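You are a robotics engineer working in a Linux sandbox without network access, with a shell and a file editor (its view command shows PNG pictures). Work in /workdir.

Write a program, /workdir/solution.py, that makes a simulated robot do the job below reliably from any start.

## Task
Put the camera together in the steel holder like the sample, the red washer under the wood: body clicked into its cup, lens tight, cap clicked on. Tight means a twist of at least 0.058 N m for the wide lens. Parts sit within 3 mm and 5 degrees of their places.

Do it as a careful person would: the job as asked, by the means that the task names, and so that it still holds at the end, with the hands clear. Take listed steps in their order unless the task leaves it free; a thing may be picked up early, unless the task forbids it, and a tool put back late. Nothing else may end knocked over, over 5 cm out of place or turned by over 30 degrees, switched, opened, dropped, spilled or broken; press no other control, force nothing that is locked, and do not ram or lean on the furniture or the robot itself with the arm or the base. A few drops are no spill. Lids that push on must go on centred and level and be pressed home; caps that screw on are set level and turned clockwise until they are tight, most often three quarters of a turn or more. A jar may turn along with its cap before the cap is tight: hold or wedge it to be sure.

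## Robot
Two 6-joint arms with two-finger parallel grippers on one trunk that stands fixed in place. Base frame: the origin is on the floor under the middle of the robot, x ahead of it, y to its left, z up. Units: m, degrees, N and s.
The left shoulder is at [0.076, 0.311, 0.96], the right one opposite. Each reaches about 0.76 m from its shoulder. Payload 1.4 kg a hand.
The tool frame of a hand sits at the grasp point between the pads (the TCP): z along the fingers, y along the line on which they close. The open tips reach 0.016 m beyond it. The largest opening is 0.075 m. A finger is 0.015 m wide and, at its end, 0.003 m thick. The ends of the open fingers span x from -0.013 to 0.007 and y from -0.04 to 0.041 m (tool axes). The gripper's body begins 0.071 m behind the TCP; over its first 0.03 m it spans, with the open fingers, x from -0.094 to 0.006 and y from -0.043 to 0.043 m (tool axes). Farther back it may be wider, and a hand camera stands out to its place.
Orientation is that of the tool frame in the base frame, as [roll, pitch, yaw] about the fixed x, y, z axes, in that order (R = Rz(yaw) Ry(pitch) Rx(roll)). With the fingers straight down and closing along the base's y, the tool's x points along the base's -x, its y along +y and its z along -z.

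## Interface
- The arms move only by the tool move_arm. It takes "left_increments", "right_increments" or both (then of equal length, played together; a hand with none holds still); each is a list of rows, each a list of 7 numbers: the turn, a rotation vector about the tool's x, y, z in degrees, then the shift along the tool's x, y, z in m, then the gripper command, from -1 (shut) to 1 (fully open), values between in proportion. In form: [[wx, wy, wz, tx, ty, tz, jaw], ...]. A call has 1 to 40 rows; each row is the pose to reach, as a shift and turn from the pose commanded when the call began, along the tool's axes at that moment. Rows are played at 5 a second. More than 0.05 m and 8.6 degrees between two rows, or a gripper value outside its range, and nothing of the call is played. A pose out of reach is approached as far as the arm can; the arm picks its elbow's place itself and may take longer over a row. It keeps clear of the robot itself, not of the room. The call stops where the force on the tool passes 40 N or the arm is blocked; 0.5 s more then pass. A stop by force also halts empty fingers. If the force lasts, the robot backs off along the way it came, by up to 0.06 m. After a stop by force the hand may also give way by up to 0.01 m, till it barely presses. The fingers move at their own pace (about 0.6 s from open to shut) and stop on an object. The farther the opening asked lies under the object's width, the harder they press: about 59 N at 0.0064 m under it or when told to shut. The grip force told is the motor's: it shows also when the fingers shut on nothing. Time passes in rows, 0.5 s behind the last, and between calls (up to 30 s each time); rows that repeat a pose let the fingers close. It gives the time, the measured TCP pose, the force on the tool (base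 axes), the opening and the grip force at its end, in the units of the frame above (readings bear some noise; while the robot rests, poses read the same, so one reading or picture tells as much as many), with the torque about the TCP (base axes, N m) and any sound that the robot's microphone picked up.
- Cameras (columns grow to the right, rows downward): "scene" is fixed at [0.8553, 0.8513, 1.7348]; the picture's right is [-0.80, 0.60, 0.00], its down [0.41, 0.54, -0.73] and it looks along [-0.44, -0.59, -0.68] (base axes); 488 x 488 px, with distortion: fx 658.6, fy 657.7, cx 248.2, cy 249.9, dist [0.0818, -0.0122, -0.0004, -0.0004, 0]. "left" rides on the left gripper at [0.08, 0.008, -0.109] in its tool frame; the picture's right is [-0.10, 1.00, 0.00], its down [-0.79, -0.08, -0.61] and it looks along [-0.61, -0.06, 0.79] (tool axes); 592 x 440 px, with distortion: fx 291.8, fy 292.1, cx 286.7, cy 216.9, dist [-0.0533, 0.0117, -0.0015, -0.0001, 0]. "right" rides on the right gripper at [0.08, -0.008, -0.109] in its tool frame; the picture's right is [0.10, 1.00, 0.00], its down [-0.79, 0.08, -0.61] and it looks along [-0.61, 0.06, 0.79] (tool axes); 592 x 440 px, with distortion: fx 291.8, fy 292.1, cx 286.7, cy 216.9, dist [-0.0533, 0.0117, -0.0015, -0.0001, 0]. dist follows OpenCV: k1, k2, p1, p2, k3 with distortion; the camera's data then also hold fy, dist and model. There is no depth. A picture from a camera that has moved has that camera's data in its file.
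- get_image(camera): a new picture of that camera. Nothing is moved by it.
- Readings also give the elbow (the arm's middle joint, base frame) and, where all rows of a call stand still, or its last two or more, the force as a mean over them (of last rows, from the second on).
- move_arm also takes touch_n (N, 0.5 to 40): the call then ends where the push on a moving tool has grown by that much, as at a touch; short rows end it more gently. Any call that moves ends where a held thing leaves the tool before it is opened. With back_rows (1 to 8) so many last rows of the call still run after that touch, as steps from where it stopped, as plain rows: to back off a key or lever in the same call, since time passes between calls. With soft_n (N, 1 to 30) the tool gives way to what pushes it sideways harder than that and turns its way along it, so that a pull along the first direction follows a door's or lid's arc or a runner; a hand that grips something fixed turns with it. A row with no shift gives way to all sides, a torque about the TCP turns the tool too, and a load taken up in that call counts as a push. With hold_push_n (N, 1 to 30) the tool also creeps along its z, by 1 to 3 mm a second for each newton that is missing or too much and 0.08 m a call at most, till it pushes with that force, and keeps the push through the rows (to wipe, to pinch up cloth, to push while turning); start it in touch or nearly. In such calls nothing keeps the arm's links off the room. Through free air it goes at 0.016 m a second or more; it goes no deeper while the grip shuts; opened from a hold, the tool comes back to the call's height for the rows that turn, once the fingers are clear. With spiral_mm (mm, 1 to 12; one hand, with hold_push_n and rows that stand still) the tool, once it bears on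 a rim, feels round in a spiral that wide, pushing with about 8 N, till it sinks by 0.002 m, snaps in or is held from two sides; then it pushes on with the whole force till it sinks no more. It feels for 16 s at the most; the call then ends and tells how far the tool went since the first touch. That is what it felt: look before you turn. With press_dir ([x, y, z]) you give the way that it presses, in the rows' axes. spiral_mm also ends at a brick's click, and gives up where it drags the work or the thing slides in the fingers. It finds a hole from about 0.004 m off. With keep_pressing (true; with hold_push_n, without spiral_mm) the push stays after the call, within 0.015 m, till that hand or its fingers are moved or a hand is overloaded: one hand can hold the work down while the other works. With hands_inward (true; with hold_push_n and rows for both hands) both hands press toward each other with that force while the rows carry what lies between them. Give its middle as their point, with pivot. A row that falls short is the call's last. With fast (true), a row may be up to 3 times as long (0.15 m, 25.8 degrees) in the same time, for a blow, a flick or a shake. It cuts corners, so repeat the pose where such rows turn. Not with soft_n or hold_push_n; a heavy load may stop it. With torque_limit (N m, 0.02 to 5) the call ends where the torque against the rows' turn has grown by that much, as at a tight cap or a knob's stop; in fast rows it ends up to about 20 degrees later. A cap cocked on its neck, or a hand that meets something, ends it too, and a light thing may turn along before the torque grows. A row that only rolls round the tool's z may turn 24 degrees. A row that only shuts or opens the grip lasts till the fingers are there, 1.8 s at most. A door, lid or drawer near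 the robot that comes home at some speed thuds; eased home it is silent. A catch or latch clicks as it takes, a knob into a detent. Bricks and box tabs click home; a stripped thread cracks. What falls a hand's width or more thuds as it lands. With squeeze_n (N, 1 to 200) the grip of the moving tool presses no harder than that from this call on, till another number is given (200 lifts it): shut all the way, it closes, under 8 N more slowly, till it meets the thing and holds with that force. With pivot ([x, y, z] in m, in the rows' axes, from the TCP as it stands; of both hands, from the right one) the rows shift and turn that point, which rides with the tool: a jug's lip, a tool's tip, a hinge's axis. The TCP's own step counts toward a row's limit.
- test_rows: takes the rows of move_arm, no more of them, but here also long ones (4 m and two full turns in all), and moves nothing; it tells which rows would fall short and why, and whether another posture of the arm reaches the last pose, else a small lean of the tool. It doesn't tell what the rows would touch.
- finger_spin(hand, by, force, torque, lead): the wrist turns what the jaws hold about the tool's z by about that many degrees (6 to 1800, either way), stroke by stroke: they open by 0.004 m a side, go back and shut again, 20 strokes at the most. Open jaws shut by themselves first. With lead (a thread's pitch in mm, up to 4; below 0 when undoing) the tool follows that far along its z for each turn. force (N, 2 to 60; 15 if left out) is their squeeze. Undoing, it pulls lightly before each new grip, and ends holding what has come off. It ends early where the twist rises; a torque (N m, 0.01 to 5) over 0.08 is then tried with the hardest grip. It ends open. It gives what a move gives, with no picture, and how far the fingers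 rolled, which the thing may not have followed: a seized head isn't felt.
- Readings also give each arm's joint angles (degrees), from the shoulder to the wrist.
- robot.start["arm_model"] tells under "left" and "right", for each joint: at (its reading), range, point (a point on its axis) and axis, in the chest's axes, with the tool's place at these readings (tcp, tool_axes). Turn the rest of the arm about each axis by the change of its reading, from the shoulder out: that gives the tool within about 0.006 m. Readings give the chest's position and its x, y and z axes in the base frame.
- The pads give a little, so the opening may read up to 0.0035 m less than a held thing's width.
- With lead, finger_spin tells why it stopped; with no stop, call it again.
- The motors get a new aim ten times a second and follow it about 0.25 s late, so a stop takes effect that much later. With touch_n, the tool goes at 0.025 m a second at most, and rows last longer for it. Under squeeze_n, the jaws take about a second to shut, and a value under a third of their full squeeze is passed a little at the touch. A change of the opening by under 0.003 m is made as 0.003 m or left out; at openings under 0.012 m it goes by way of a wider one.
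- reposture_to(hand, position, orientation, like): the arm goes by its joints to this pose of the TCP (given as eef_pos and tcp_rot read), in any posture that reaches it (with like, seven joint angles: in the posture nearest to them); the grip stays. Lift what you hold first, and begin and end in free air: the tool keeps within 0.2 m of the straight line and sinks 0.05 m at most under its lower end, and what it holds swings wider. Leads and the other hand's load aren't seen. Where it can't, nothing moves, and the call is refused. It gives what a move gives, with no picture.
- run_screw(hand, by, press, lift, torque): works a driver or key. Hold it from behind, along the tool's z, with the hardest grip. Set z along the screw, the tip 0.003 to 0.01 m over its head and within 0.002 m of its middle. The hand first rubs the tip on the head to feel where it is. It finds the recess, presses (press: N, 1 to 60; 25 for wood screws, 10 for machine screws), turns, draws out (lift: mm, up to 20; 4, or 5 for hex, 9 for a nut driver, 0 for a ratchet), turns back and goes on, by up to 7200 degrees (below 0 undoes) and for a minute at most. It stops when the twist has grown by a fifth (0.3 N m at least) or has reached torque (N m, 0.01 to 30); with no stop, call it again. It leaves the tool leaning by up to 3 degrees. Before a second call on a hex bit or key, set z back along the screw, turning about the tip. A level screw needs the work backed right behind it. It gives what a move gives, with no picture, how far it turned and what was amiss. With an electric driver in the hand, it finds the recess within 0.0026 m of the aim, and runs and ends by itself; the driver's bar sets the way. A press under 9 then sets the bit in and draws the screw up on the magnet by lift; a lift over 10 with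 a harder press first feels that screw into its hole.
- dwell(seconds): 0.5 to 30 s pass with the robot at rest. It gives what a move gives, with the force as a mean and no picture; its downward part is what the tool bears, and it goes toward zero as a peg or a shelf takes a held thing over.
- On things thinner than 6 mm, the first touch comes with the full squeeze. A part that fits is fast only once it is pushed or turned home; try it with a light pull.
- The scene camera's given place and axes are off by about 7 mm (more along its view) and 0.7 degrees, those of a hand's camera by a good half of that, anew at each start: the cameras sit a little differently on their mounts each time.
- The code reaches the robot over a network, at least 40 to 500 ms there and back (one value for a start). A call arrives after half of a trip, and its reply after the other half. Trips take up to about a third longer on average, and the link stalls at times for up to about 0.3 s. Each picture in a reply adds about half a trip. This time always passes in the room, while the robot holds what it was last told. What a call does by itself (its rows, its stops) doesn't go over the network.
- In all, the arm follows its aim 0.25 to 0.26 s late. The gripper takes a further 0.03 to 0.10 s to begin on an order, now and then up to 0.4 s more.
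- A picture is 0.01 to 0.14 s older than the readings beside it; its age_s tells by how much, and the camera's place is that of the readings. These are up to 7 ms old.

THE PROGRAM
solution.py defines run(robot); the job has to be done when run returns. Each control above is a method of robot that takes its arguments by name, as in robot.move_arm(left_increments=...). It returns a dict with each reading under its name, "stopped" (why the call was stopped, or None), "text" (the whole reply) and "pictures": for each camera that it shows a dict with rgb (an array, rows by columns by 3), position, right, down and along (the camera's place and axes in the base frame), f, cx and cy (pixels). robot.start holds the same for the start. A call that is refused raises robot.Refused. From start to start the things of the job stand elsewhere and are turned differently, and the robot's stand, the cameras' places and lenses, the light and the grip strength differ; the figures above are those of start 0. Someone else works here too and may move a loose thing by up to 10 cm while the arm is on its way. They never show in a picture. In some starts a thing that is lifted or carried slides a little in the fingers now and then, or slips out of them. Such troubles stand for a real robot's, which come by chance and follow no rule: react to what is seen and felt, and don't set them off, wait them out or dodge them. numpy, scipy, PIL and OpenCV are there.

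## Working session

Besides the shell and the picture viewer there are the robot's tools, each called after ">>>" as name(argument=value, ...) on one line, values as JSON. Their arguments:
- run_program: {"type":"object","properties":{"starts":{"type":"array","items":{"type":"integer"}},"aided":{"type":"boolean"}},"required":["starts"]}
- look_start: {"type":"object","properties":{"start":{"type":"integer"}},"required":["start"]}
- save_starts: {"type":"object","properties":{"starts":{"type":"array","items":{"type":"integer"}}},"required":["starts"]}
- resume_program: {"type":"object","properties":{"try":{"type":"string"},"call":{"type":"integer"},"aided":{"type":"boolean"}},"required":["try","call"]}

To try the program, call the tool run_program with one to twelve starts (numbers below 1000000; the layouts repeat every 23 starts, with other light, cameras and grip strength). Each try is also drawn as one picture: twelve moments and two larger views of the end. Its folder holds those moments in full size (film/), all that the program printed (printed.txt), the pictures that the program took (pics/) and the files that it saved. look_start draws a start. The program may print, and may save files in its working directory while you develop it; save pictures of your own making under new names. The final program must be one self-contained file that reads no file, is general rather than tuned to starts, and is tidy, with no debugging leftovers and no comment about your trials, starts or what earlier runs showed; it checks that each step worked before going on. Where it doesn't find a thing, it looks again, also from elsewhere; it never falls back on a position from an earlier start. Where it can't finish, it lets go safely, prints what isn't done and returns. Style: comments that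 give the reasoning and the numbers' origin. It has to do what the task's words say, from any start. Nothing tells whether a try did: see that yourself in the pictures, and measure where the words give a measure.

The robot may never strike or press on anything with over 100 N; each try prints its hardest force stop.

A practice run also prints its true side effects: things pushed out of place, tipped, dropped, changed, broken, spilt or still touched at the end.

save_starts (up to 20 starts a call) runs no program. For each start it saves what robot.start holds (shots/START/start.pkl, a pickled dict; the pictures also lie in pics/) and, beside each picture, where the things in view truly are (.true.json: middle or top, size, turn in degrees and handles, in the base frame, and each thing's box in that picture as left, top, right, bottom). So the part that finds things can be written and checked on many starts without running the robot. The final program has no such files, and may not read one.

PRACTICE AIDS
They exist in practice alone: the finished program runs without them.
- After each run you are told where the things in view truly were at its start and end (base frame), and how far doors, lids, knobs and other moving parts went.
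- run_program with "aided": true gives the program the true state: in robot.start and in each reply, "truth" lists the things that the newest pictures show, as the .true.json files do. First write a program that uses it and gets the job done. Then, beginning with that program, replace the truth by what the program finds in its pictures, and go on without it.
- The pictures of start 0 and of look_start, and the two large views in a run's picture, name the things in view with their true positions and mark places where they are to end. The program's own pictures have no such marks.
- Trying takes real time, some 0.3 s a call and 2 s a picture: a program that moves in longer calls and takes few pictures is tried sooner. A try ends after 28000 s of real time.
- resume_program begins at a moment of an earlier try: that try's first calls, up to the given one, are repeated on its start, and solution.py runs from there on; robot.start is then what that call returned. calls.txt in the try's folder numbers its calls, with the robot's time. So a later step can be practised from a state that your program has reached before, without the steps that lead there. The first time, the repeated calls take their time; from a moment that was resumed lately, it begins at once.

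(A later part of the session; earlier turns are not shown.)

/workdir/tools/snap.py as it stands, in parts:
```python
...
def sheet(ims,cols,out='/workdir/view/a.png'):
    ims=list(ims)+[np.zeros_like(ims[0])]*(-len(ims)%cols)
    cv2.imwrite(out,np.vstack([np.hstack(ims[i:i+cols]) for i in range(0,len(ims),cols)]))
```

>>> run_program(starts=[254,255,256,257,258,259,260,261,262,263,264,265])

```text
start 254: the program ran to its end; ended at 1548 s after 508 calls; force stops 0; side effects: none; picture: runs/071_start254/film.png
truly, at the start (base frame, m): grooved cup middle [0.431, 0.081, 0.776], turned 41.0 degrees; red washer middle [0.49, 0.165, 0.767], turned -90.0 degrees; door piece middle [0.43, -0.274, 0.775], turned -112.0 degrees; brass plate middle [0.585, 0.17, 0.767], turned -90.0 degrees; camera body middle [0.43, 0.141, 0.772], turned -60.0 degrees; wide lens middle [0.545, 0.085, 0.766], turned 13.0 degrees; lens cap middle [0.416, -0.021, 0.763], turned 6.0 degrees; white kit board middle [0.545, -0.04, 0.766], turned -90.0 degrees; camera sample middle [0.593, -0.23, 0.788], turned -90.0 degrees; camera holder middle [0.605, -0.04, 0.795], turned -90.0 degrees
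truly, at the end (base frame, m): grooved cup middle [0.605, -0.039, 0.788], turned -48.0 degrees; door piece middle [0.605, -0.039, 0.833], turned 89.0 degrees; brass plate middle [0.606, -0.039, 0.852], turned -45.0 degrees; wide lens middle [0.605, -0.039, 0.862], turned -41.0 degrees; lens cap middle [0.605, -0.039, 0.87], turned 73.0 degrees; camera sample middle [0.593, -0.23, 0.788], turned -90.0 degrees
truly, parts that move: left mouse button turns from 0 (shut) to 2 (open) degrees: -0 at the start, -0 to -0 on the way, -0 at the end; right mouse button turns from 0 (shut) to 2 (open) degrees: -0 at the start, -0 to -0 on the way, -0 at the end; right alt key slides from 0 (shut) to 2 (open) mm: -0 at the start, -0 to -0 on the way, -0 at the end; scroll wheel turns from 0 (shut) to 360 (open) degrees: -0 at the start, -0 to -0 on the way, -0 at the end; left arrow key slides from 0 (shut) to 2 (open) mm: -0 at the start, -0 to -0 on the way, -0 at the end; right control key slides from 0 (shut) to 2 (open) mm: -0 at the start, -0 to -0 on the way, -0 at the end; camera antenna turns from 0 (shut) to 90 (open) degrees: 1.3 at the start, 1.3 to 1.3 on the way, 1.3 at the end; focus ring turns from 0 (shut) to 120 (open) degrees: 60 at the start, 60 to 60 on the way, 60 at the end
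plate: stopped in row 9 (left hand): the held thing left the tool; the commanded pose is now the measured one

start 255: the program ran to its end; ended at 1159 s after 423 calls; force stops 0; side effects: none; picture: runs/071_start255/film.png
truly, at the start (base frame, m): grooved cup middle [0.379, 0.032, 0.776], turned -14.0 degrees; red washer middle [0.44, 0.215, 0.767], turned -90.0 degrees; door piece middle [0.425, -0.093, 0.775], turned -80.0 degrees; brass plate middle [0.535, 0.22, 0.767], turned -90.0 degrees; camera body middle [0.436, 0.042, 0.772], turned 48.0 degrees; wide lens middle [0.557, 0.286, 0.766], turned 173.0 degrees; lens cap middle [0.451, 0.161, 0.764], turned -2.0 degrees; camera sample middle [0.543, -0.18, 0.788], turned -90.0 degrees; white kit board middle [0.495, 0.01, 0.766], turned -90.0 degrees; camera holder middle [0.555, 0.01, 0.795], turned -90.0 degrees; left mouse button middle [0.637, 0.419, 0.763], turned to -0.0 degrees (shut 0.0, open 2.0); scroll wheel middle [0.644, 0.431, 0.764], turned to -0.0 degrees (shut 0.0, open 360.0)
truly, at the end (base frame, m): grooved cup middle [0.555, 0.009, 0.788], turned -40.0 degrees; door piece middle [0.555, 0.01, 0.833], turned -91.0 degrees; brass plate middle [0.555, 0.009, 0.852], turned -44.0 degrees; wide lens middle [0.555, 0.009, 0.862], turned 118.0 degrees; lens cap middle [0.555, 0.009, 0.868], turned 11.0 degrees; camera sample middle [0.543, -0.18, 0.788], turned -90.0 degrees; left mouse button middle [0.637, 0.419, 0.763], turned to -0.0 degrees (shut 0.0, open 2.0); scroll wheel middle [0.644, 0.431, 0.764], turned to -0.0 degrees (shut 0.0, open 360.0); right mouse button middle [0.657, 0.432, 0.763], turned to -0.0 degrees (shut 0.0, open 2.0)
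truly, parts that move: left mouse button turns from 0 (shut) to 2 (open) degrees: -0 at the start, -0 to -0 on the way, -0 at the end; scroll wheel turns from 0 (shut) to 360 (open) degrees: -0 at the start, -0 to -0 on the way, -0 at the end; right mouse button turns from 0 (shut) to 2 (open) degrees: -0 at the start, -0 to -0 on the way, -0 at the end; down arrow key slides from 0 (shut) to 2 (open) mm: -0 at the start, -0 to -0 on the way, -0 at the end; left arrow key slides from 0 (shut) to 2 (open) mm: -0 at the start, -0 to -0 on the way, -0 at the end; camera antenna turns from 0 (shut) to 90 (open) degrees: 1.3 at the start, 1.3 to 1.3 on the way, 1.3 at the end; focus ring turns from 0 (shut) to 120 (open) degrees: 60 at the start, 60 to 60 on the way, 60 at the end; power bank button slides from 0 (shut) to 2 (open) mm: -0 at the start, -0 to -0 on the way, -0 at the end

start 256: the program ran to its end; ended at 1263 s after 485 calls; force stops 0; side effects: none; picture: runs/071_start256/film.png
truly, at the start (base frame, m): grooved cup middle [0.383, -0.033, 0.776], turned 9.0 degrees; red washer middle [0.44, 0.215, 0.767], turned -90.0 degrees; door piece middle [0.433, -0.14, 0.775], turned -90.0 degrees; brass plate middle [0.535, 0.22, 0.767], turned -90.0 degrees; camera body middle [0.526, 0.296, 0.772], turned -119.0 degrees; wide lens middle [0.379, 0.154, 0.766], turned 98.0 degrees; lens cap middle [0.466, 0.03, 0.764], turned -159.0 degrees; white kit board middle [0.495, 0.01, 0.766], turned -90.0 degrees; camera sample middle [0.543, -0.18, 0.788], turned -90.0 degrees; camera holder middle [0.555, 0.01, 0.795], turned -90.0 degrees
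truly, at the end (base frame, m): grooved cup middle [0.555, 0.009, 0.788], turned 103.0 degrees; door piece middle [0.555, 0.009, 0.833], turned -90.0 degrees; brass plate middle [0.555, 0.01, 0.852], turned -53.0 degrees; wide lens middle [0.555, 0.009, 0.862], turned 17.0 degrees; lens cap middle [0.555, 0.009, 0.87], turned -129.0 degrees; left mouse button middle [0.637, 0.419, 0.763], turned to -0.0 degrees (shut 0.0, open 2.0); scroll wheel middle [0.644, 0.431, 0.764], turned to -0.0 degrees (shut 0.0, open 360.0); camera sample middle [0.543, -0.18, 0.788], turned -90.0 degrees; right mouse button middle [0.657, 0.432, 0.763], turned to -0.0 degrees (shut 0.0, open 2.0)
truly, parts that move: left mouse button turns from 0 (shut) to 2 (open) degrees: -0 at the start, -0 to -0 on the way, -0 at the end; scroll wheel turns from 0 (shut) to 360 (open) degrees: -0 at the start, -0 to -0 on the way, -0 at the end; right mouse button turns from 0 (shut) to 2 (open) degrees: -0 at the start, -0 to -0 on the way, -0 at the end; left arrow key slides from 0 (shut) to 2 (open) mm: -0 at the start, -0 to -0 on the way, -0 at the end; right control key slides from 0 (shut) to 2 (open) mm: -0 at the start, -0 to -0 on the way, -0 at the end; right alt key slides from 0 (shut) to 2 (open) mm: -0 at the start, -0 to -0 on the way, -0 at the end; camera antenna turns from 0 (shut) to 90 (open) degrees: 1.3 at the start, 1.3 to 1.3 on the way, 1.3 at the end; focus ring turns from 0 (shut) to 120 (open) degrees: 60 at the start, 60 to 60 on the way, 60 at the end

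start 257: the program ran to its end; ended at 1407 s after 485 calls; force stops 0; side effects: none; picture: runs/071_start257/film.png
truly, at the start (base frame, m): grooved cup middle [0.546, 0.191, 0.776], turned 11.0 degrees; red washer middle [0.54, 0.115, 0.767], turned -90.0 degrees; door piece middle [0.498, -0.329, 0.775], turned -133.0 degrees; brass plate middle [0.635, 0.12, 0.767], turned -90.0 degrees; camera body middle [0.594, 0.191, 0.772], turned -49.0 degrees; wide lens middle [0.482, -0.026, 0.766], turned -16.0 degrees; lens cap middle [0.485, 0.04, 0.764], turned 83.0 degrees; white kit board middle [0.595, -0.09, 0.766], turned -90.0 degrees; camera holder middle [0.655, -0.09, 0.795], turned -90.0 degrees; camera sample middle [0.643, -0.28, 0.788], turned -90.0 degrees
truly, at the end (base frame, m): grooved cup middle [0.655, -0.09, 0.788], turned -27.0 degrees; door piece middle [0.654, -0.09, 0.833], turned 88.0 degrees; brass plate middle [0.655, -0.09, 0.852], turned 117.0 degrees; wide lens middle [0.655, -0.09, 0.862], turned -125.0 degrees; lens cap middle [0.655, -0.09, 0.868], turned 61.0 degrees
truly, parts that move: left mouse button turns from 0 (shut) to 2 (open) degrees: -0 at the start, -0 to -0 on the way, -0 at the end; right mouse button turns from 0 (shut) to 2 (open) degrees: -0 at the start, -0 to -0 on the way, -0 at the end; right control key slides from 0 (shut) to 2 (open) mm: -0 at the start, -0 to -0 on the way, -0 at the end; left arrow key slides from 0 (shut) to 2 (open) mm: -0 at the start, -0 to -0 on the way, -0 at the end; right alt key slides from 0 (shut) to 2 (open) mm: -0 at the start, -0 to -0 on the way, -0 at the end; right arrow key slides from 0 (shut) to 2 (open) mm: -0 at the start,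 -0 to -0 on the way, -0 at the end; scroll wheel turns from 0 (shut) to 360 (open) degrees: -0 at the start, -0 to -0 on the way, -0 at the end; down arrow key slides from 0 (shut) to 2 (open) mm: -0 at the start, -0 to -0 on the way, -0 at the end

start 258: the program ran to its end; ended at 1342 s after 486 calls; force stops 0; side effects: none; picture: runs/071_start258/film.png
truly, at the start (base frame, m): grooved cup middle [0.498, 0.087, 0.776], turned -115.0 degrees; red washer middle [0.54, 0.265, 0.767], turned -90.0 degrees; door piece middle [0.533, -0.09, 0.775], turned -90.0 degrees; brass plate middle [0.635, 0.27, 0.767], turned -90.0 degrees; camera body middle [0.468, 0.151, 0.769], turned -77.0 degrees; wide lens middle [0.501, 0.024, 0.766], turned 32.0 degrees; lens cap middle [0.471, -0.08, 0.764], turned -140.0 degrees
truly, at the end (base frame, m): door piece middle [0.655, 0.059, 0.833], turned -90.0 degrees; brass plate middle [0.655, 0.059, 0.852], turned -66.0 degrees; wide lens middle [0.655, 0.06, 0.862], turned -52.0 degrees; lens cap middle [0.655, 0.06, 0.868], turned -65.0 degrees
truly, parts that move: left mouse button turns from 0 (shut) to 2 (open) degrees: -0 at the start, -0 to -0 on the way, -0 at the end; right mouse button turns from 0 (shut) to 2 (open) degrees: -0 at the start, -0 to -0 on the way, -0 at the end; camera antenna turns from 0 (shut) to 90 (open) degrees: 1.3 at the start, 1.3 to 1.3 on the way, 1.3 at the end; right control key slides from 0 (shut) to 2 (open) mm: -0 at the start, -0 to -0 on the way, -0 at the end; right alt key slides from 0 (shut) to 2 (open) mm: -0 at the start, -0 to -0 on the way, -0 at the end; power bank button slides from 0 (shut) to 2 (open) mm: -0 at the start, -0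 to -0 on the way, -0 at the end; space key slides from 0 (shut) to 2 (open) mm: -0 at the start, -0 to -0 on the way, -0 at the end; focus ring turns from 0 (shut) to 120 (open) degrees: 60 at the start, 60 to 60 on the way, 60 at the end

start 259: the program ran to its end; ended at 1384 s after 459 calls; force stops 0; side effects: none; picture: runs/071_start259/film.png
truly, at the start (base frame, m): grooved cup middle [0.443, -0.005, 0.765], turned 99.0 degrees; red washer middle [0.54, 0.265, 0.767], turned -90.0 degrees; door piece middle [0.497, -0.148, 0.775], turned 77.0 degrees; brass plate middle [0.635, 0.27, 0.767], turned -90.0 degrees; camera body middle [0.537, 0.017, 0.772], turned 156.0 degrees; wide lens middle [0.528, 0.342, 0.766], turned 124.0 degrees; lens cap middle [0.472, 0.179, 0.764], turned 49.0 degrees; camera sample middle [0.643, -0.13, 0.788], turned -90.0 degrees; white kit board middle [0.595, 0.06, 0.766], turned -90.0 degrees
truly, at the end (base frame, m): door piece middle [0.655, 0.06, 0.833], turned 89.0 degrees; brass plate middle [0.655, 0.06, 0.852], turned 155.0 degrees; wide lens middle [0.655, 0.06, 0.862], turned 98.0 degrees; lens cap middle [0.655, 0.06, 0.868], turned -12.0 degrees
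truly, parts that move: left mouse button turns from 0 (shut) to 2 (open) degrees: -0 at the start, -0 to -0 on the way, -0 at the end; right mouse button turns from 0 (shut) to 2 (open) degrees: -0 at the start, -0 to -0 on the way, -0 at the end; camera antenna turns from 0 (shut) to 90 (open) degrees: 1.3 at the start, 1.3 to 1.3 on the way, 1.3 at the end; left arrow key slides from 0 (shut) to 2 (open) mm: -0 at the start, -0 to -0 on the way, -0 at the end; right control key slides from 0 (shut) to 2 (open) mm: -0 at the start, -0 to -0 on the way, -0 at the end; right alt key slides from 0 (shut) to 2 (open) mm: -0 at the start, -0 to -0 on the way, -0 at the end; focus ring turns from 0 (shut) to 120 (open) degrees: 60 at the start, 60 to 60 on the way, 60 at the end; power bank button slides from 0 (shut) to 2 (open) mm: -0 at the start, -0 to -0 on the way, -0 at the end
wood: the wood has slid in the fingers

start 260: the program ran to its end; ended at 1131 s after 425 calls; force stops 0; side effects: none; picture: runs/071_start260/film.png
truly, at the start (base frame, m): grooved cup middle [0.413, 0.171, 0.776], turned -163.0 degrees; red washer middle [0.44, 0.115, 0.767], turned -90.0 degrees; door piece middle [0.36, 0.066, 0.774], turned -82.0 degrees; brass plate middle [0.535, 0.12, 0.767], turned -90.0 degrees; camera body middle [0.494, 0.048, 0.772], turned -70.0 degrees; wide lens middle [0.426, -0.335, 0.766], turned 141.0 degrees; lens cap middle [0.363, -0.028, 0.762], turned 11.0 degrees; white kit board middle [0.495, -0.09, 0.766], turned -90.0 degrees; camera holder middle [0.555, -0.09, 0.795], turned -90.0 degrees; camera sample middle [0.543, -0.28, 0.788], turned -90.0 degrees; left mouse button middle [0.637, 0.319, 0.763],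 turned to -0.0 degrees (shut 0.0, open 2.0)
truly, at the end (base frame, m): grooved cup middle [0.555, -0.091, 0.788], turned 153.0 degrees; door piece middle [0.555, -0.09, 0.833], turned -92.0 degrees; brass plate middle [0.555, -0.09, 0.852], turned -143.0 degrees; wide lens middle [0.555, -0.091, 0.862], turned 178.0 degrees; lens cap middle [0.555, -0.091, 0.868], turned 41.0 degrees; camera sample middle [0.543, -0.28, 0.788], turned -90.0 degrees
truly, parts that move: left mouse button turns from 0 (shut) to 2 (open) degrees: -0 at the start, -0 to -0 on the way, -0 at the end; camera antenna turns from 0 (shut) to 90 (open) degrees: 1.3 at the start, 1.3 to 1.3 on the way, 1.3 at the end; right arrow key slides from 0 (shut) to 2 (open) mm: -0 at the start, -0 to -0 on the way, -0 at the end; space key slides from 0 (shut) to 2 (open) mm: -0 at the start, -0 to -0 on the way, -0 at the end; scroll wheel turns from 0 (shut) to 360 (open) degrees: -0 at the start, -0 to -0 on the way, -0 at the end; right mouse button turns from 0 (shut) to 2 (open) degrees: -0 at the start, -0 to -0 on the way, -0 at the end; down arrow key slides from 0 (shut) to 2 (open) mm: -0 at the start, -0 to -0 on the way, -0 at the end; right control key slides from 0 (shut) to 2 (open) mm: -0 at the start, -0 to -0 on the way, -0 at the end
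body: the body has slid in the fingers

start 261: the program ran to its end; ended at 1150 s after 396 calls; force stops 0; side effects: none; picture: runs/071_start261/film.png
truly, at the start (base frame, m): grooved cup middle [0.455, 0.204, 0.776], turned 47.0 degrees; red washer middle [0.39, 0.115, 0.767], turned -90.0 degrees; door piece middle [0.383, -0.24, 0.775], turned -90.0 degrees; brass plate middle [0.485, 0.12, 0.767], turned -90.0 degrees; camera body middle [0.386, 0.179, 0.772], turned -160.0 degrees; wide lens middle [0.322, -0.141, 0.766], turned 43.0 degrees; lens cap middle [0.322, -0.314, 0.764], turned -165.0 degrees; white kit board middle [0.445, -0.09, 0.766], turned -90.0 degrees; camera holder middle [0.505, -0.09, 0.795], turned -90.0 degrees; camera sample middle [0.493, -0.28, 0.788], turned -90.0 degrees; left mouse button middle [0.587, 0.319, 0.763], turned to -0.0 degrees (shut 0.0, open 2.0); left control key middle [0.604, 0.508, 0.759], slid to -0.0 (shut 0.0, open 0.002); function key middle [0.612, 0.491, 0.759], slid to -0.0 (shut 0.0, open 0.002); right mouse button middle [0.607, 0.332, 0.763], turned to -0.0 degrees (shut 0.0, open 2.0); menu key middle [0.62, 0.474, 0.759], slid to -0.0 (shut 0.0, open 0.002); left alt key middle [0.629, 0.454, 0.759], slid to -0.0 (shut 0.0, open 0.002)
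truly, at the end (base frame, m): grooved cup middle [0.505, -0.091, 0.788], turned -14.0 degrees; red washer middle [0.505, -0.09, 0.813], turned -94.0 degrees; door piece middle [0.505, -0.09, 0.833], turned -92.0 degrees; brass plate middle [0.505, -0.09, 0.852], turned -160.0 degrees; camera body middle [0.505, -0.091, 0.823], turned 86.0 degrees; wide lens middle [0.505, -0.091, 0.862], turned -101.0 degrees; lens cap middle [0.505, -0.091, 0.868], turned -8.0 degrees; camera sample middle [0.493, -0.28, 0.788], turned -90.0 degrees; left mouse button middle [0.587, 0.319, 0.763], turned to -0.0 degrees (shut 0.0, open 2.0); computer mouse middle [0.612, 0.3, 0.762], turned 120.0 degrees
truly, parts that move: left mouse button turns from 0 (shut) to 2 (open) degrees: -0 at the start, -0 to -0 on the way, -0 at the end; left control key slides from 0 (shut) to 2 (open) mm: -0 at the start, -0 to -0 on the way, -0 at the end; function key slides from 0 (shut) to 2 (open) mm: -0 at the start, -0 to -0 on the way, -0 at the end; right mouse button turns from 0 (shut) to 2 (open) degrees: -0 at the start, -0 to -0 on the way, -0 at the end; menu key slides from 0 (shut) to 2 (open) mm: -0 at the start, -0 to -0 on the way, -0 at the end; left alt key slides from 0 (shut) to 2 (open) mm: -0 at the start, -0 to -0 on the way, -0 at the end; left shift key slides from 0 (shut) to 2 (open) mm: -0 at the start, -0 to -0 on the way, -0 at the end; letter z key slides from 0 (shut) to 2 (open) mm: -0 at the start, -0 to -0 on the way, -0 at the end

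start 262: the program ran to its end; ended at 1409 s after 487 calls; force stops 0; side effects: none; picture: runs/071_start262/film.png
truly, at the start (base frame, m): grooved cup middle [0.693, 0.3, 0.776], turned 75.0 degrees; red washer middle [0.54, 0.315, 0.767], turned -90.0 degrees; door piece middle [0.495, -0.08, 0.775], turned -139.0 degrees; brass plate middle [0.635, 0.32, 0.767], turned -90.0 degrees; camera body middle [0.487, 0.159, 0.772], turned 128.0 degrees; wide lens middle [0.46, 0.37, 0.763], turned 11.0 degrees; lens cap middle [0.497, 0.083, 0.764], turned 7.0 degrees; white kit board middle [0.595, 0.11, 0.766], turned -90.0 degrees; camera holder middle [0.655, 0.11, 0.795], turned -90.0 degrees; camera sample middle [0.643, -0.08, 0.788], turned -90.0 degrees
truly, at the end (base frame, m): grooved cup middle [0.655, 0.11, 0.788], turned 56.0 degrees; door piece middle [0.655, 0.11, 0.833], turned -92.0 degrees; brass plate middle [0.655, 0.11, 0.852], turned -107.0 degrees; wide lens middle [0.655, 0.11, 0.862], turned -128.0 degrees; lens cap middle [0.655, 0.109, 0.87], turned -16.0 degrees
truly, parts that move: left mouse button turns from 0 (shut) to 2 (open) degrees: -0 at the start, -0 to -0 on the way, -0 at the end; right mouse button turns from 0 (shut) to 2 (open) degrees: -0 at the start, -0 to -0 on the way, -0 at the end; right alt key slides from 0 (shut) to 2 (open) mm: -0 at the start, -0 to -0 on the way, -0 at the end; camera antenna turns from 0 (shut) to 90 (open) degrees: 1.3 at the start, 1.3 to 1.3 on the way, 1.3 at the end; focus ring turns from 0 (shut) to 120 (open) degrees: 60 at the start, 60 to 60 on the way, 60 at the end; power bank button slides from 0 (shut) to 2 (open) mm: -0 at the start, -0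 to -0 on the way, -0 at the end; right shift key slides from 0 (shut) to 2 (open) mm: -0 at the start, -0 to -0 on the way, -0 at the end; scroll wheel turns from 0 (shut) to 360 (open) degrees: -0 at the start, -0 to -0 on the way, -0 at the end
lens: the lens lies otherwise than was thought
lens: the lens has slid in the fingers

start 263: the program ran to its end; ended at 1428 s after 466 calls; force stops 0; side effects: none; picture: runs/071_start263/film.png
truly, at the start (base frame, m): grooved cup middle [0.539, 0.229, 0.776], turned 51.0 degrees; red washer middle [0.49, 0.165, 0.767], turned -90.0 degrees; door piece middle [0.451, -0.248, 0.775], turned 49.0 degrees; brass plate middle [0.585, 0.17, 0.767], turned -90.0 degrees; camera body middle [0.435, 0.098, 0.772], turned 110.0 degrees; wide lens middle [0.53, -0.037, 0.766], turned -109.0 degrees; lens cap middle [0.411, -0.087, 0.761], turned -133.0 degrees; white kit board middle [0.545, -0.04, 0.766], turned -90.0 degrees; camera sample middle [0.593, -0.23, 0.788], turned -90.0 degrees; camera holder middle [0.605, -0.04, 0.795], turned -90.0 degrees
truly, at the end (base frame, m): door piece middle [0.604, -0.04, 0.833], turned -91.0 degrees; brass plate middle [0.605, -0.04, 0.852], turned -143.0 degrees; wide lens middle [0.605, -0.04, 0.862], turned -134.0 degrees; lens cap middle [0.605, -0.04, 0.868], turned -17.0 degrees
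truly, parts that move: left mouse button turns from 0 (shut) to 2 (open) degrees: -0 at the start, -0 to -0 on the way, -0 at the end; right mouse button turns from 0 (shut) to 2 (open) degrees: -0 at the start, -0 to -0 on the way, -0 at the end; camera antenna turns from 0 (shut) to 90 (open) degrees: 1.3 at the start, 1.3 to 1.3 on the way, 1.3 at the end; left arrow key slides from 0 (shut) to 2 (open) mm: -0 at the start, -0 to -0 on the way, -0 at the end; right control key slides from 0 (shut) to 2 (open) mm: -0 at the start, -0 to -0 on the way, -0 at the end; scroll wheel turns from 0 (shut) to 360 (open) degrees: -0 at the start, -0 to -0 on the way, -0 at the end; down arrow key slides from 0 (shut) to 2 (open) mm: -0 at the start, -0 to -0 on the way, -0 at the end; focus ring turns from 0 (shut) to 120 (open) degrees: 60 at the start, 60 to 60 on the way, 60 at the end

start 264: the program ran to its end; ended at 1326 s after 442 calls; force stops 0; side effects: none; picture: runs/071_start264/film.png
truly, at the start (base frame, m): grooved cup middle [0.464, 0.348, 0.776], turned 12.0 degrees; red washer middle [0.39, 0.265, 0.767], turned -90.0 degrees; door piece middle [0.372, -0.15, 0.775], turned -104.0 degrees; brass plate middle [0.485, 0.27, 0.767], turned -90.0 degrees; camera body middle [0.532, 0.188, 0.772], turned 25.0 degrees; wide lens middle [0.387, -0.019, 0.766], turned -105.0 degrees; lens cap middle [0.331, 0.115, 0.764], turned -151.0 degrees; white kit board middle [0.445, 0.06, 0.766], turned -90.0 degrees; camera holder middle [0.505, 0.06, 0.795], turned -90.0 degrees; camera sample middle [0.493, -0.13, 0.788], turned -90.0 degrees; memory card middle [0.614, -0.511, 0.752], turned -75.0 degrees; parts tray middle [0.615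, -0.51, 0.755], turned -90.0 degrees; power bank middle [0.671, -0.306, 0.761], turned -20.0 degrees
truly, at the end (base frame, m): door piece middle [0.505, 0.06, 0.833], turned -91.0 degrees; brass plate middle [0.505, 0.061, 0.852], turned 178.0 degrees; wide lens middle [0.505, 0.06, 0.862], turned -180.0 degrees; lens cap middle [0.505, 0.06, 0.87], turned 103.0 degrees; memory card middle [0.614, -0.511, 0.752], turned -75.0 degrees; parts tray middle [0.615, -0.51, 0.755], turned -90.0 degrees; camera sample middle [0.493, -0.13, 0.788], turned -90.0 degrees
truly, parts that move: camera antenna turns from 0 (shut) to 90 (open) degrees: 1.3 at the start, 1.3 to 1.3 on the way, 1.3 at the end; space key slides from 0 (shut) to 2 (open) mm: -0 at the start, -0 to -0 on the way, -0 at the end; left mouse button turns from 0 (shut) to 2 (open) degrees: -0 at the start, -0 to -0 on the way, -0 at the end; focus ring turns from 0 (shut) to 120 (open) degrees: 60 at the start, 60 to 60 on the way, 60 at the end; power bank button slides from 0 (shut) to 2 (open) mm: -0 at the start, -0 to -0 on the way, -0 at the end; down arrow key slides from 0 (shut) to 2 (open) mm: -0 at the start, -0 to -0 on the way, -0 at the end; left arrow key slides from 0 (shut) to 2 (open) mm: -0 at the start, -0 to -0 on the way, -0 at the end; right arrow key slides from 0 (shut) to 2 (open) mm: -0 at the start, -0 to -0 on the way, -0 at the end

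start 265: the program ran to its end; ended at 1231 s after 449 calls; force stops 0; side effects: none; picture: runs/071_start265/film.png
truly, at the start (base frame, m): grooved cup middle [0.517, -0.003, 0.776], turned -31.0 degrees; red washer middle [0.49, 0.165, 0.767], turned -90.0 degrees; door piece middle [0.454, -0.219, 0.775], turned 77.0 degrees; brass plate middle [0.585, 0.17, 0.767], turned -90.0 degrees; camera body middle [0.431, -0.048, 0.772], turned 146.0 degrees; wide lens middle [0.422, 0.144, 0.766], turned -111.0 degrees; lens cap middle [0.415, 0.064, 0.762], turned 177.0 degrees; white kit board middle [0.545, -0.04, 0.766], turned -90.0 degrees; camera sample middle [0.593, -0.23, 0.788], turned -90.0 degrees; camera holder middle [0.605, -0.04, 0.795], turned -90.0 degrees
truly, at the end (base frame, m): grooved cup middle [0.605, -0.04, 0.788], turned -20.0 degrees; door piece middle [0.605, -0.041, 0.833], turned -89.0 degrees; brass plate middle [0.605, -0.04, 0.852], turned -76.0 degrees; wide lens middle [0.605, -0.04, 0.862], turned 178.0 degrees; lens cap middle [0.605, -0.04, 0.868], turned 113.0 degrees; camera sample middle [0.593, -0.23, 0.788], turned -90.0 degrees
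truly, parts that move: left mouse button turns from 0 (shut) to 2 (open) degrees: -0 at the start, -0 to -0 on the way, -0 at the end; right mouse button turns from 0 (shut) to 2 (open) degrees: -0 at the start, -0 to -0 on the way, -0 at the end; left arrow key slides from 0 (shut) to 2 (open) mm: -0 at the start, -0 to -0 on the way, -0 at the end; right control key slides from 0 (shut) to 2 (open) mm: -0 at the start, -0 to -0 on the way, -0 at the end; right alt key slides from 0 (shut) to 2 (open) mm: -0 at the start, -0 to -0 on the way, -0 at the end; right arrow key slides from 0 (shut) to 2 (open) mm: -0 at the start, -0 to -0 on the way, -0 at the end; scroll wheel turns from 0 (shut) to 360 (open) degrees: -0 at the start, -0 to -0 on the way, -0 at the end; camera antenna turns from 0 (shut) to 90 (open) degrees: 1.3 at the start, 1.3 to 1.3 on the way, 1.3 at the end
```

```bash
cd /workdir; python3 - <<'EOF'
import cv2,numpy as np
ims=[]
for s in range(254,266):
    im=cv2.imread('runs/071_start%d/film.png'%s)[600:1000,120:520]
    im=(255*(im/255.)**.75).astype(np.uint8)
    cv2.putText(im,str(s),(4,20),0,.7,(0,255,255),2); ims.append(im)
cv2.imwrite('/tmp/sheet.png',np.vstack([np.hstack(ims[i:i+4]) for i in (0,4,8)]))
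EOF
cmp solution.py keep/sol_071.py && cmp solution.py runs/071_start254/solution.py && echo "solution.py is the validated file"; cat runs/071_start*/printed.txt; grep -nE "trace\(|open\(|pickle|truth|imwrite|\.json|start [0-9]|trial|earlier|TODO|debug" solution.py | head -20; grep -n "print(" solution.py; sed -n 1,45p solution.py; awk 'length($0)>140 {print NR": "length($0)}' solution.py
```

```text
solution.py is the validated file
plate: stopped in row 9 (left hand): the held thing left the tool; the commanded pose is now the measured one
wood: the wood has slid in the fingers
body: the body has slid in the fingers
lens: the lens lies otherwise than was thought
lens: the lens has slid in the fingers
295:        """Strength (grey levels a pixel) of the expected step at pixels[point, trial]."""
886:    def trials(self, picture, names, tries=3):
928:        fit = best_fit(self.trials(picture, names))
966:    fit = best_fit(world.trials(picture, ["board", "sample", *stack]))
974:            fits += world.trials(picture, stack, 1)
1051:    fits, before = world.trials(picture, [name], tries), world.state
2103:            print(f"{name}: pressed hard and seen on its seat, but no click was heard")
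2217:                print(f"{name}: {trouble}")
2248:        print(f"Giving up: {trouble}. Not done:", ", ".join(name for name in SEATS if name not in job.done))
import contextlib
import copy
import itertools
from types import SimpleNamespace

import cv2
import numpy as np
from scipy.spatial import cKDTree
from scipy.spatial.transform import Rotation

MM = 0.001
DEG = np.pi / 180
UP = np.array([0.0, 0.0, 1.0])


# ---------------------------------------------------------------- poses
# A pose is a 4 x 4 matrix. A twist is a shift and a rotation vector (base axes) about a pose's own origin.

def turn(vector):
    """Rotation matrix of a rotation vector in radians."""
    return cv2.Rodrigues(np.asarray(vector, float))[0]


def turn_of(matrix):
    return Rotation.from_matrix(matrix).as_rotvec()


def about_z(degrees):
    return turn([0, 0, degrees * DEG])


def about_y(degrees):
    return turn([0, degrees * DEG, 0])


def pose(place=(0, 0, 0), axes=np.eye(3)):
    """One pose, or an array of them."""
    out = np.zeros(np.broadcast_shapes(np.shape(place)[:-1], np.shape(axes)[:-2]) + (4, 4))
    out[..., :3, :3], out[..., :3, 3], out[..., 3, 3] = axes, place, 1
    return out


def inverse(a):
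    return pose(-a[:3, :3].T @ a[:3, 3], a[:3, :3].T)

329: 145
```

View /tmp/sheet.png

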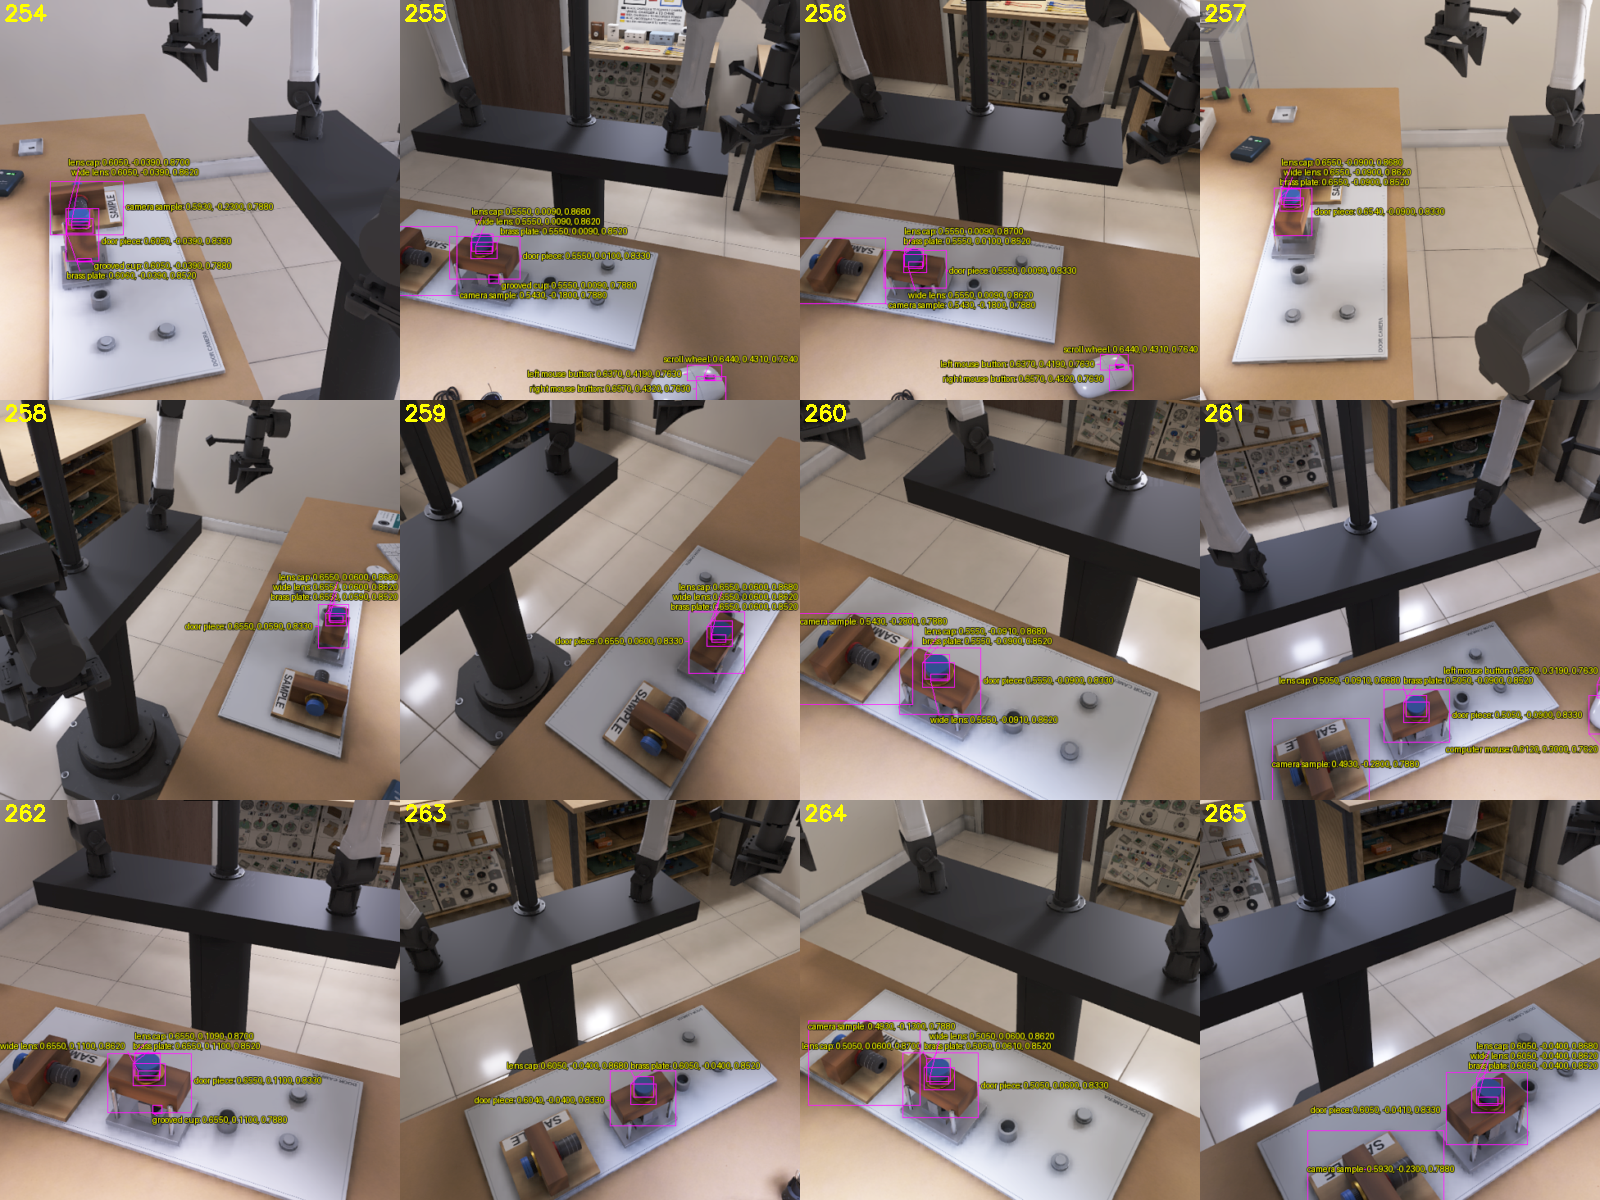

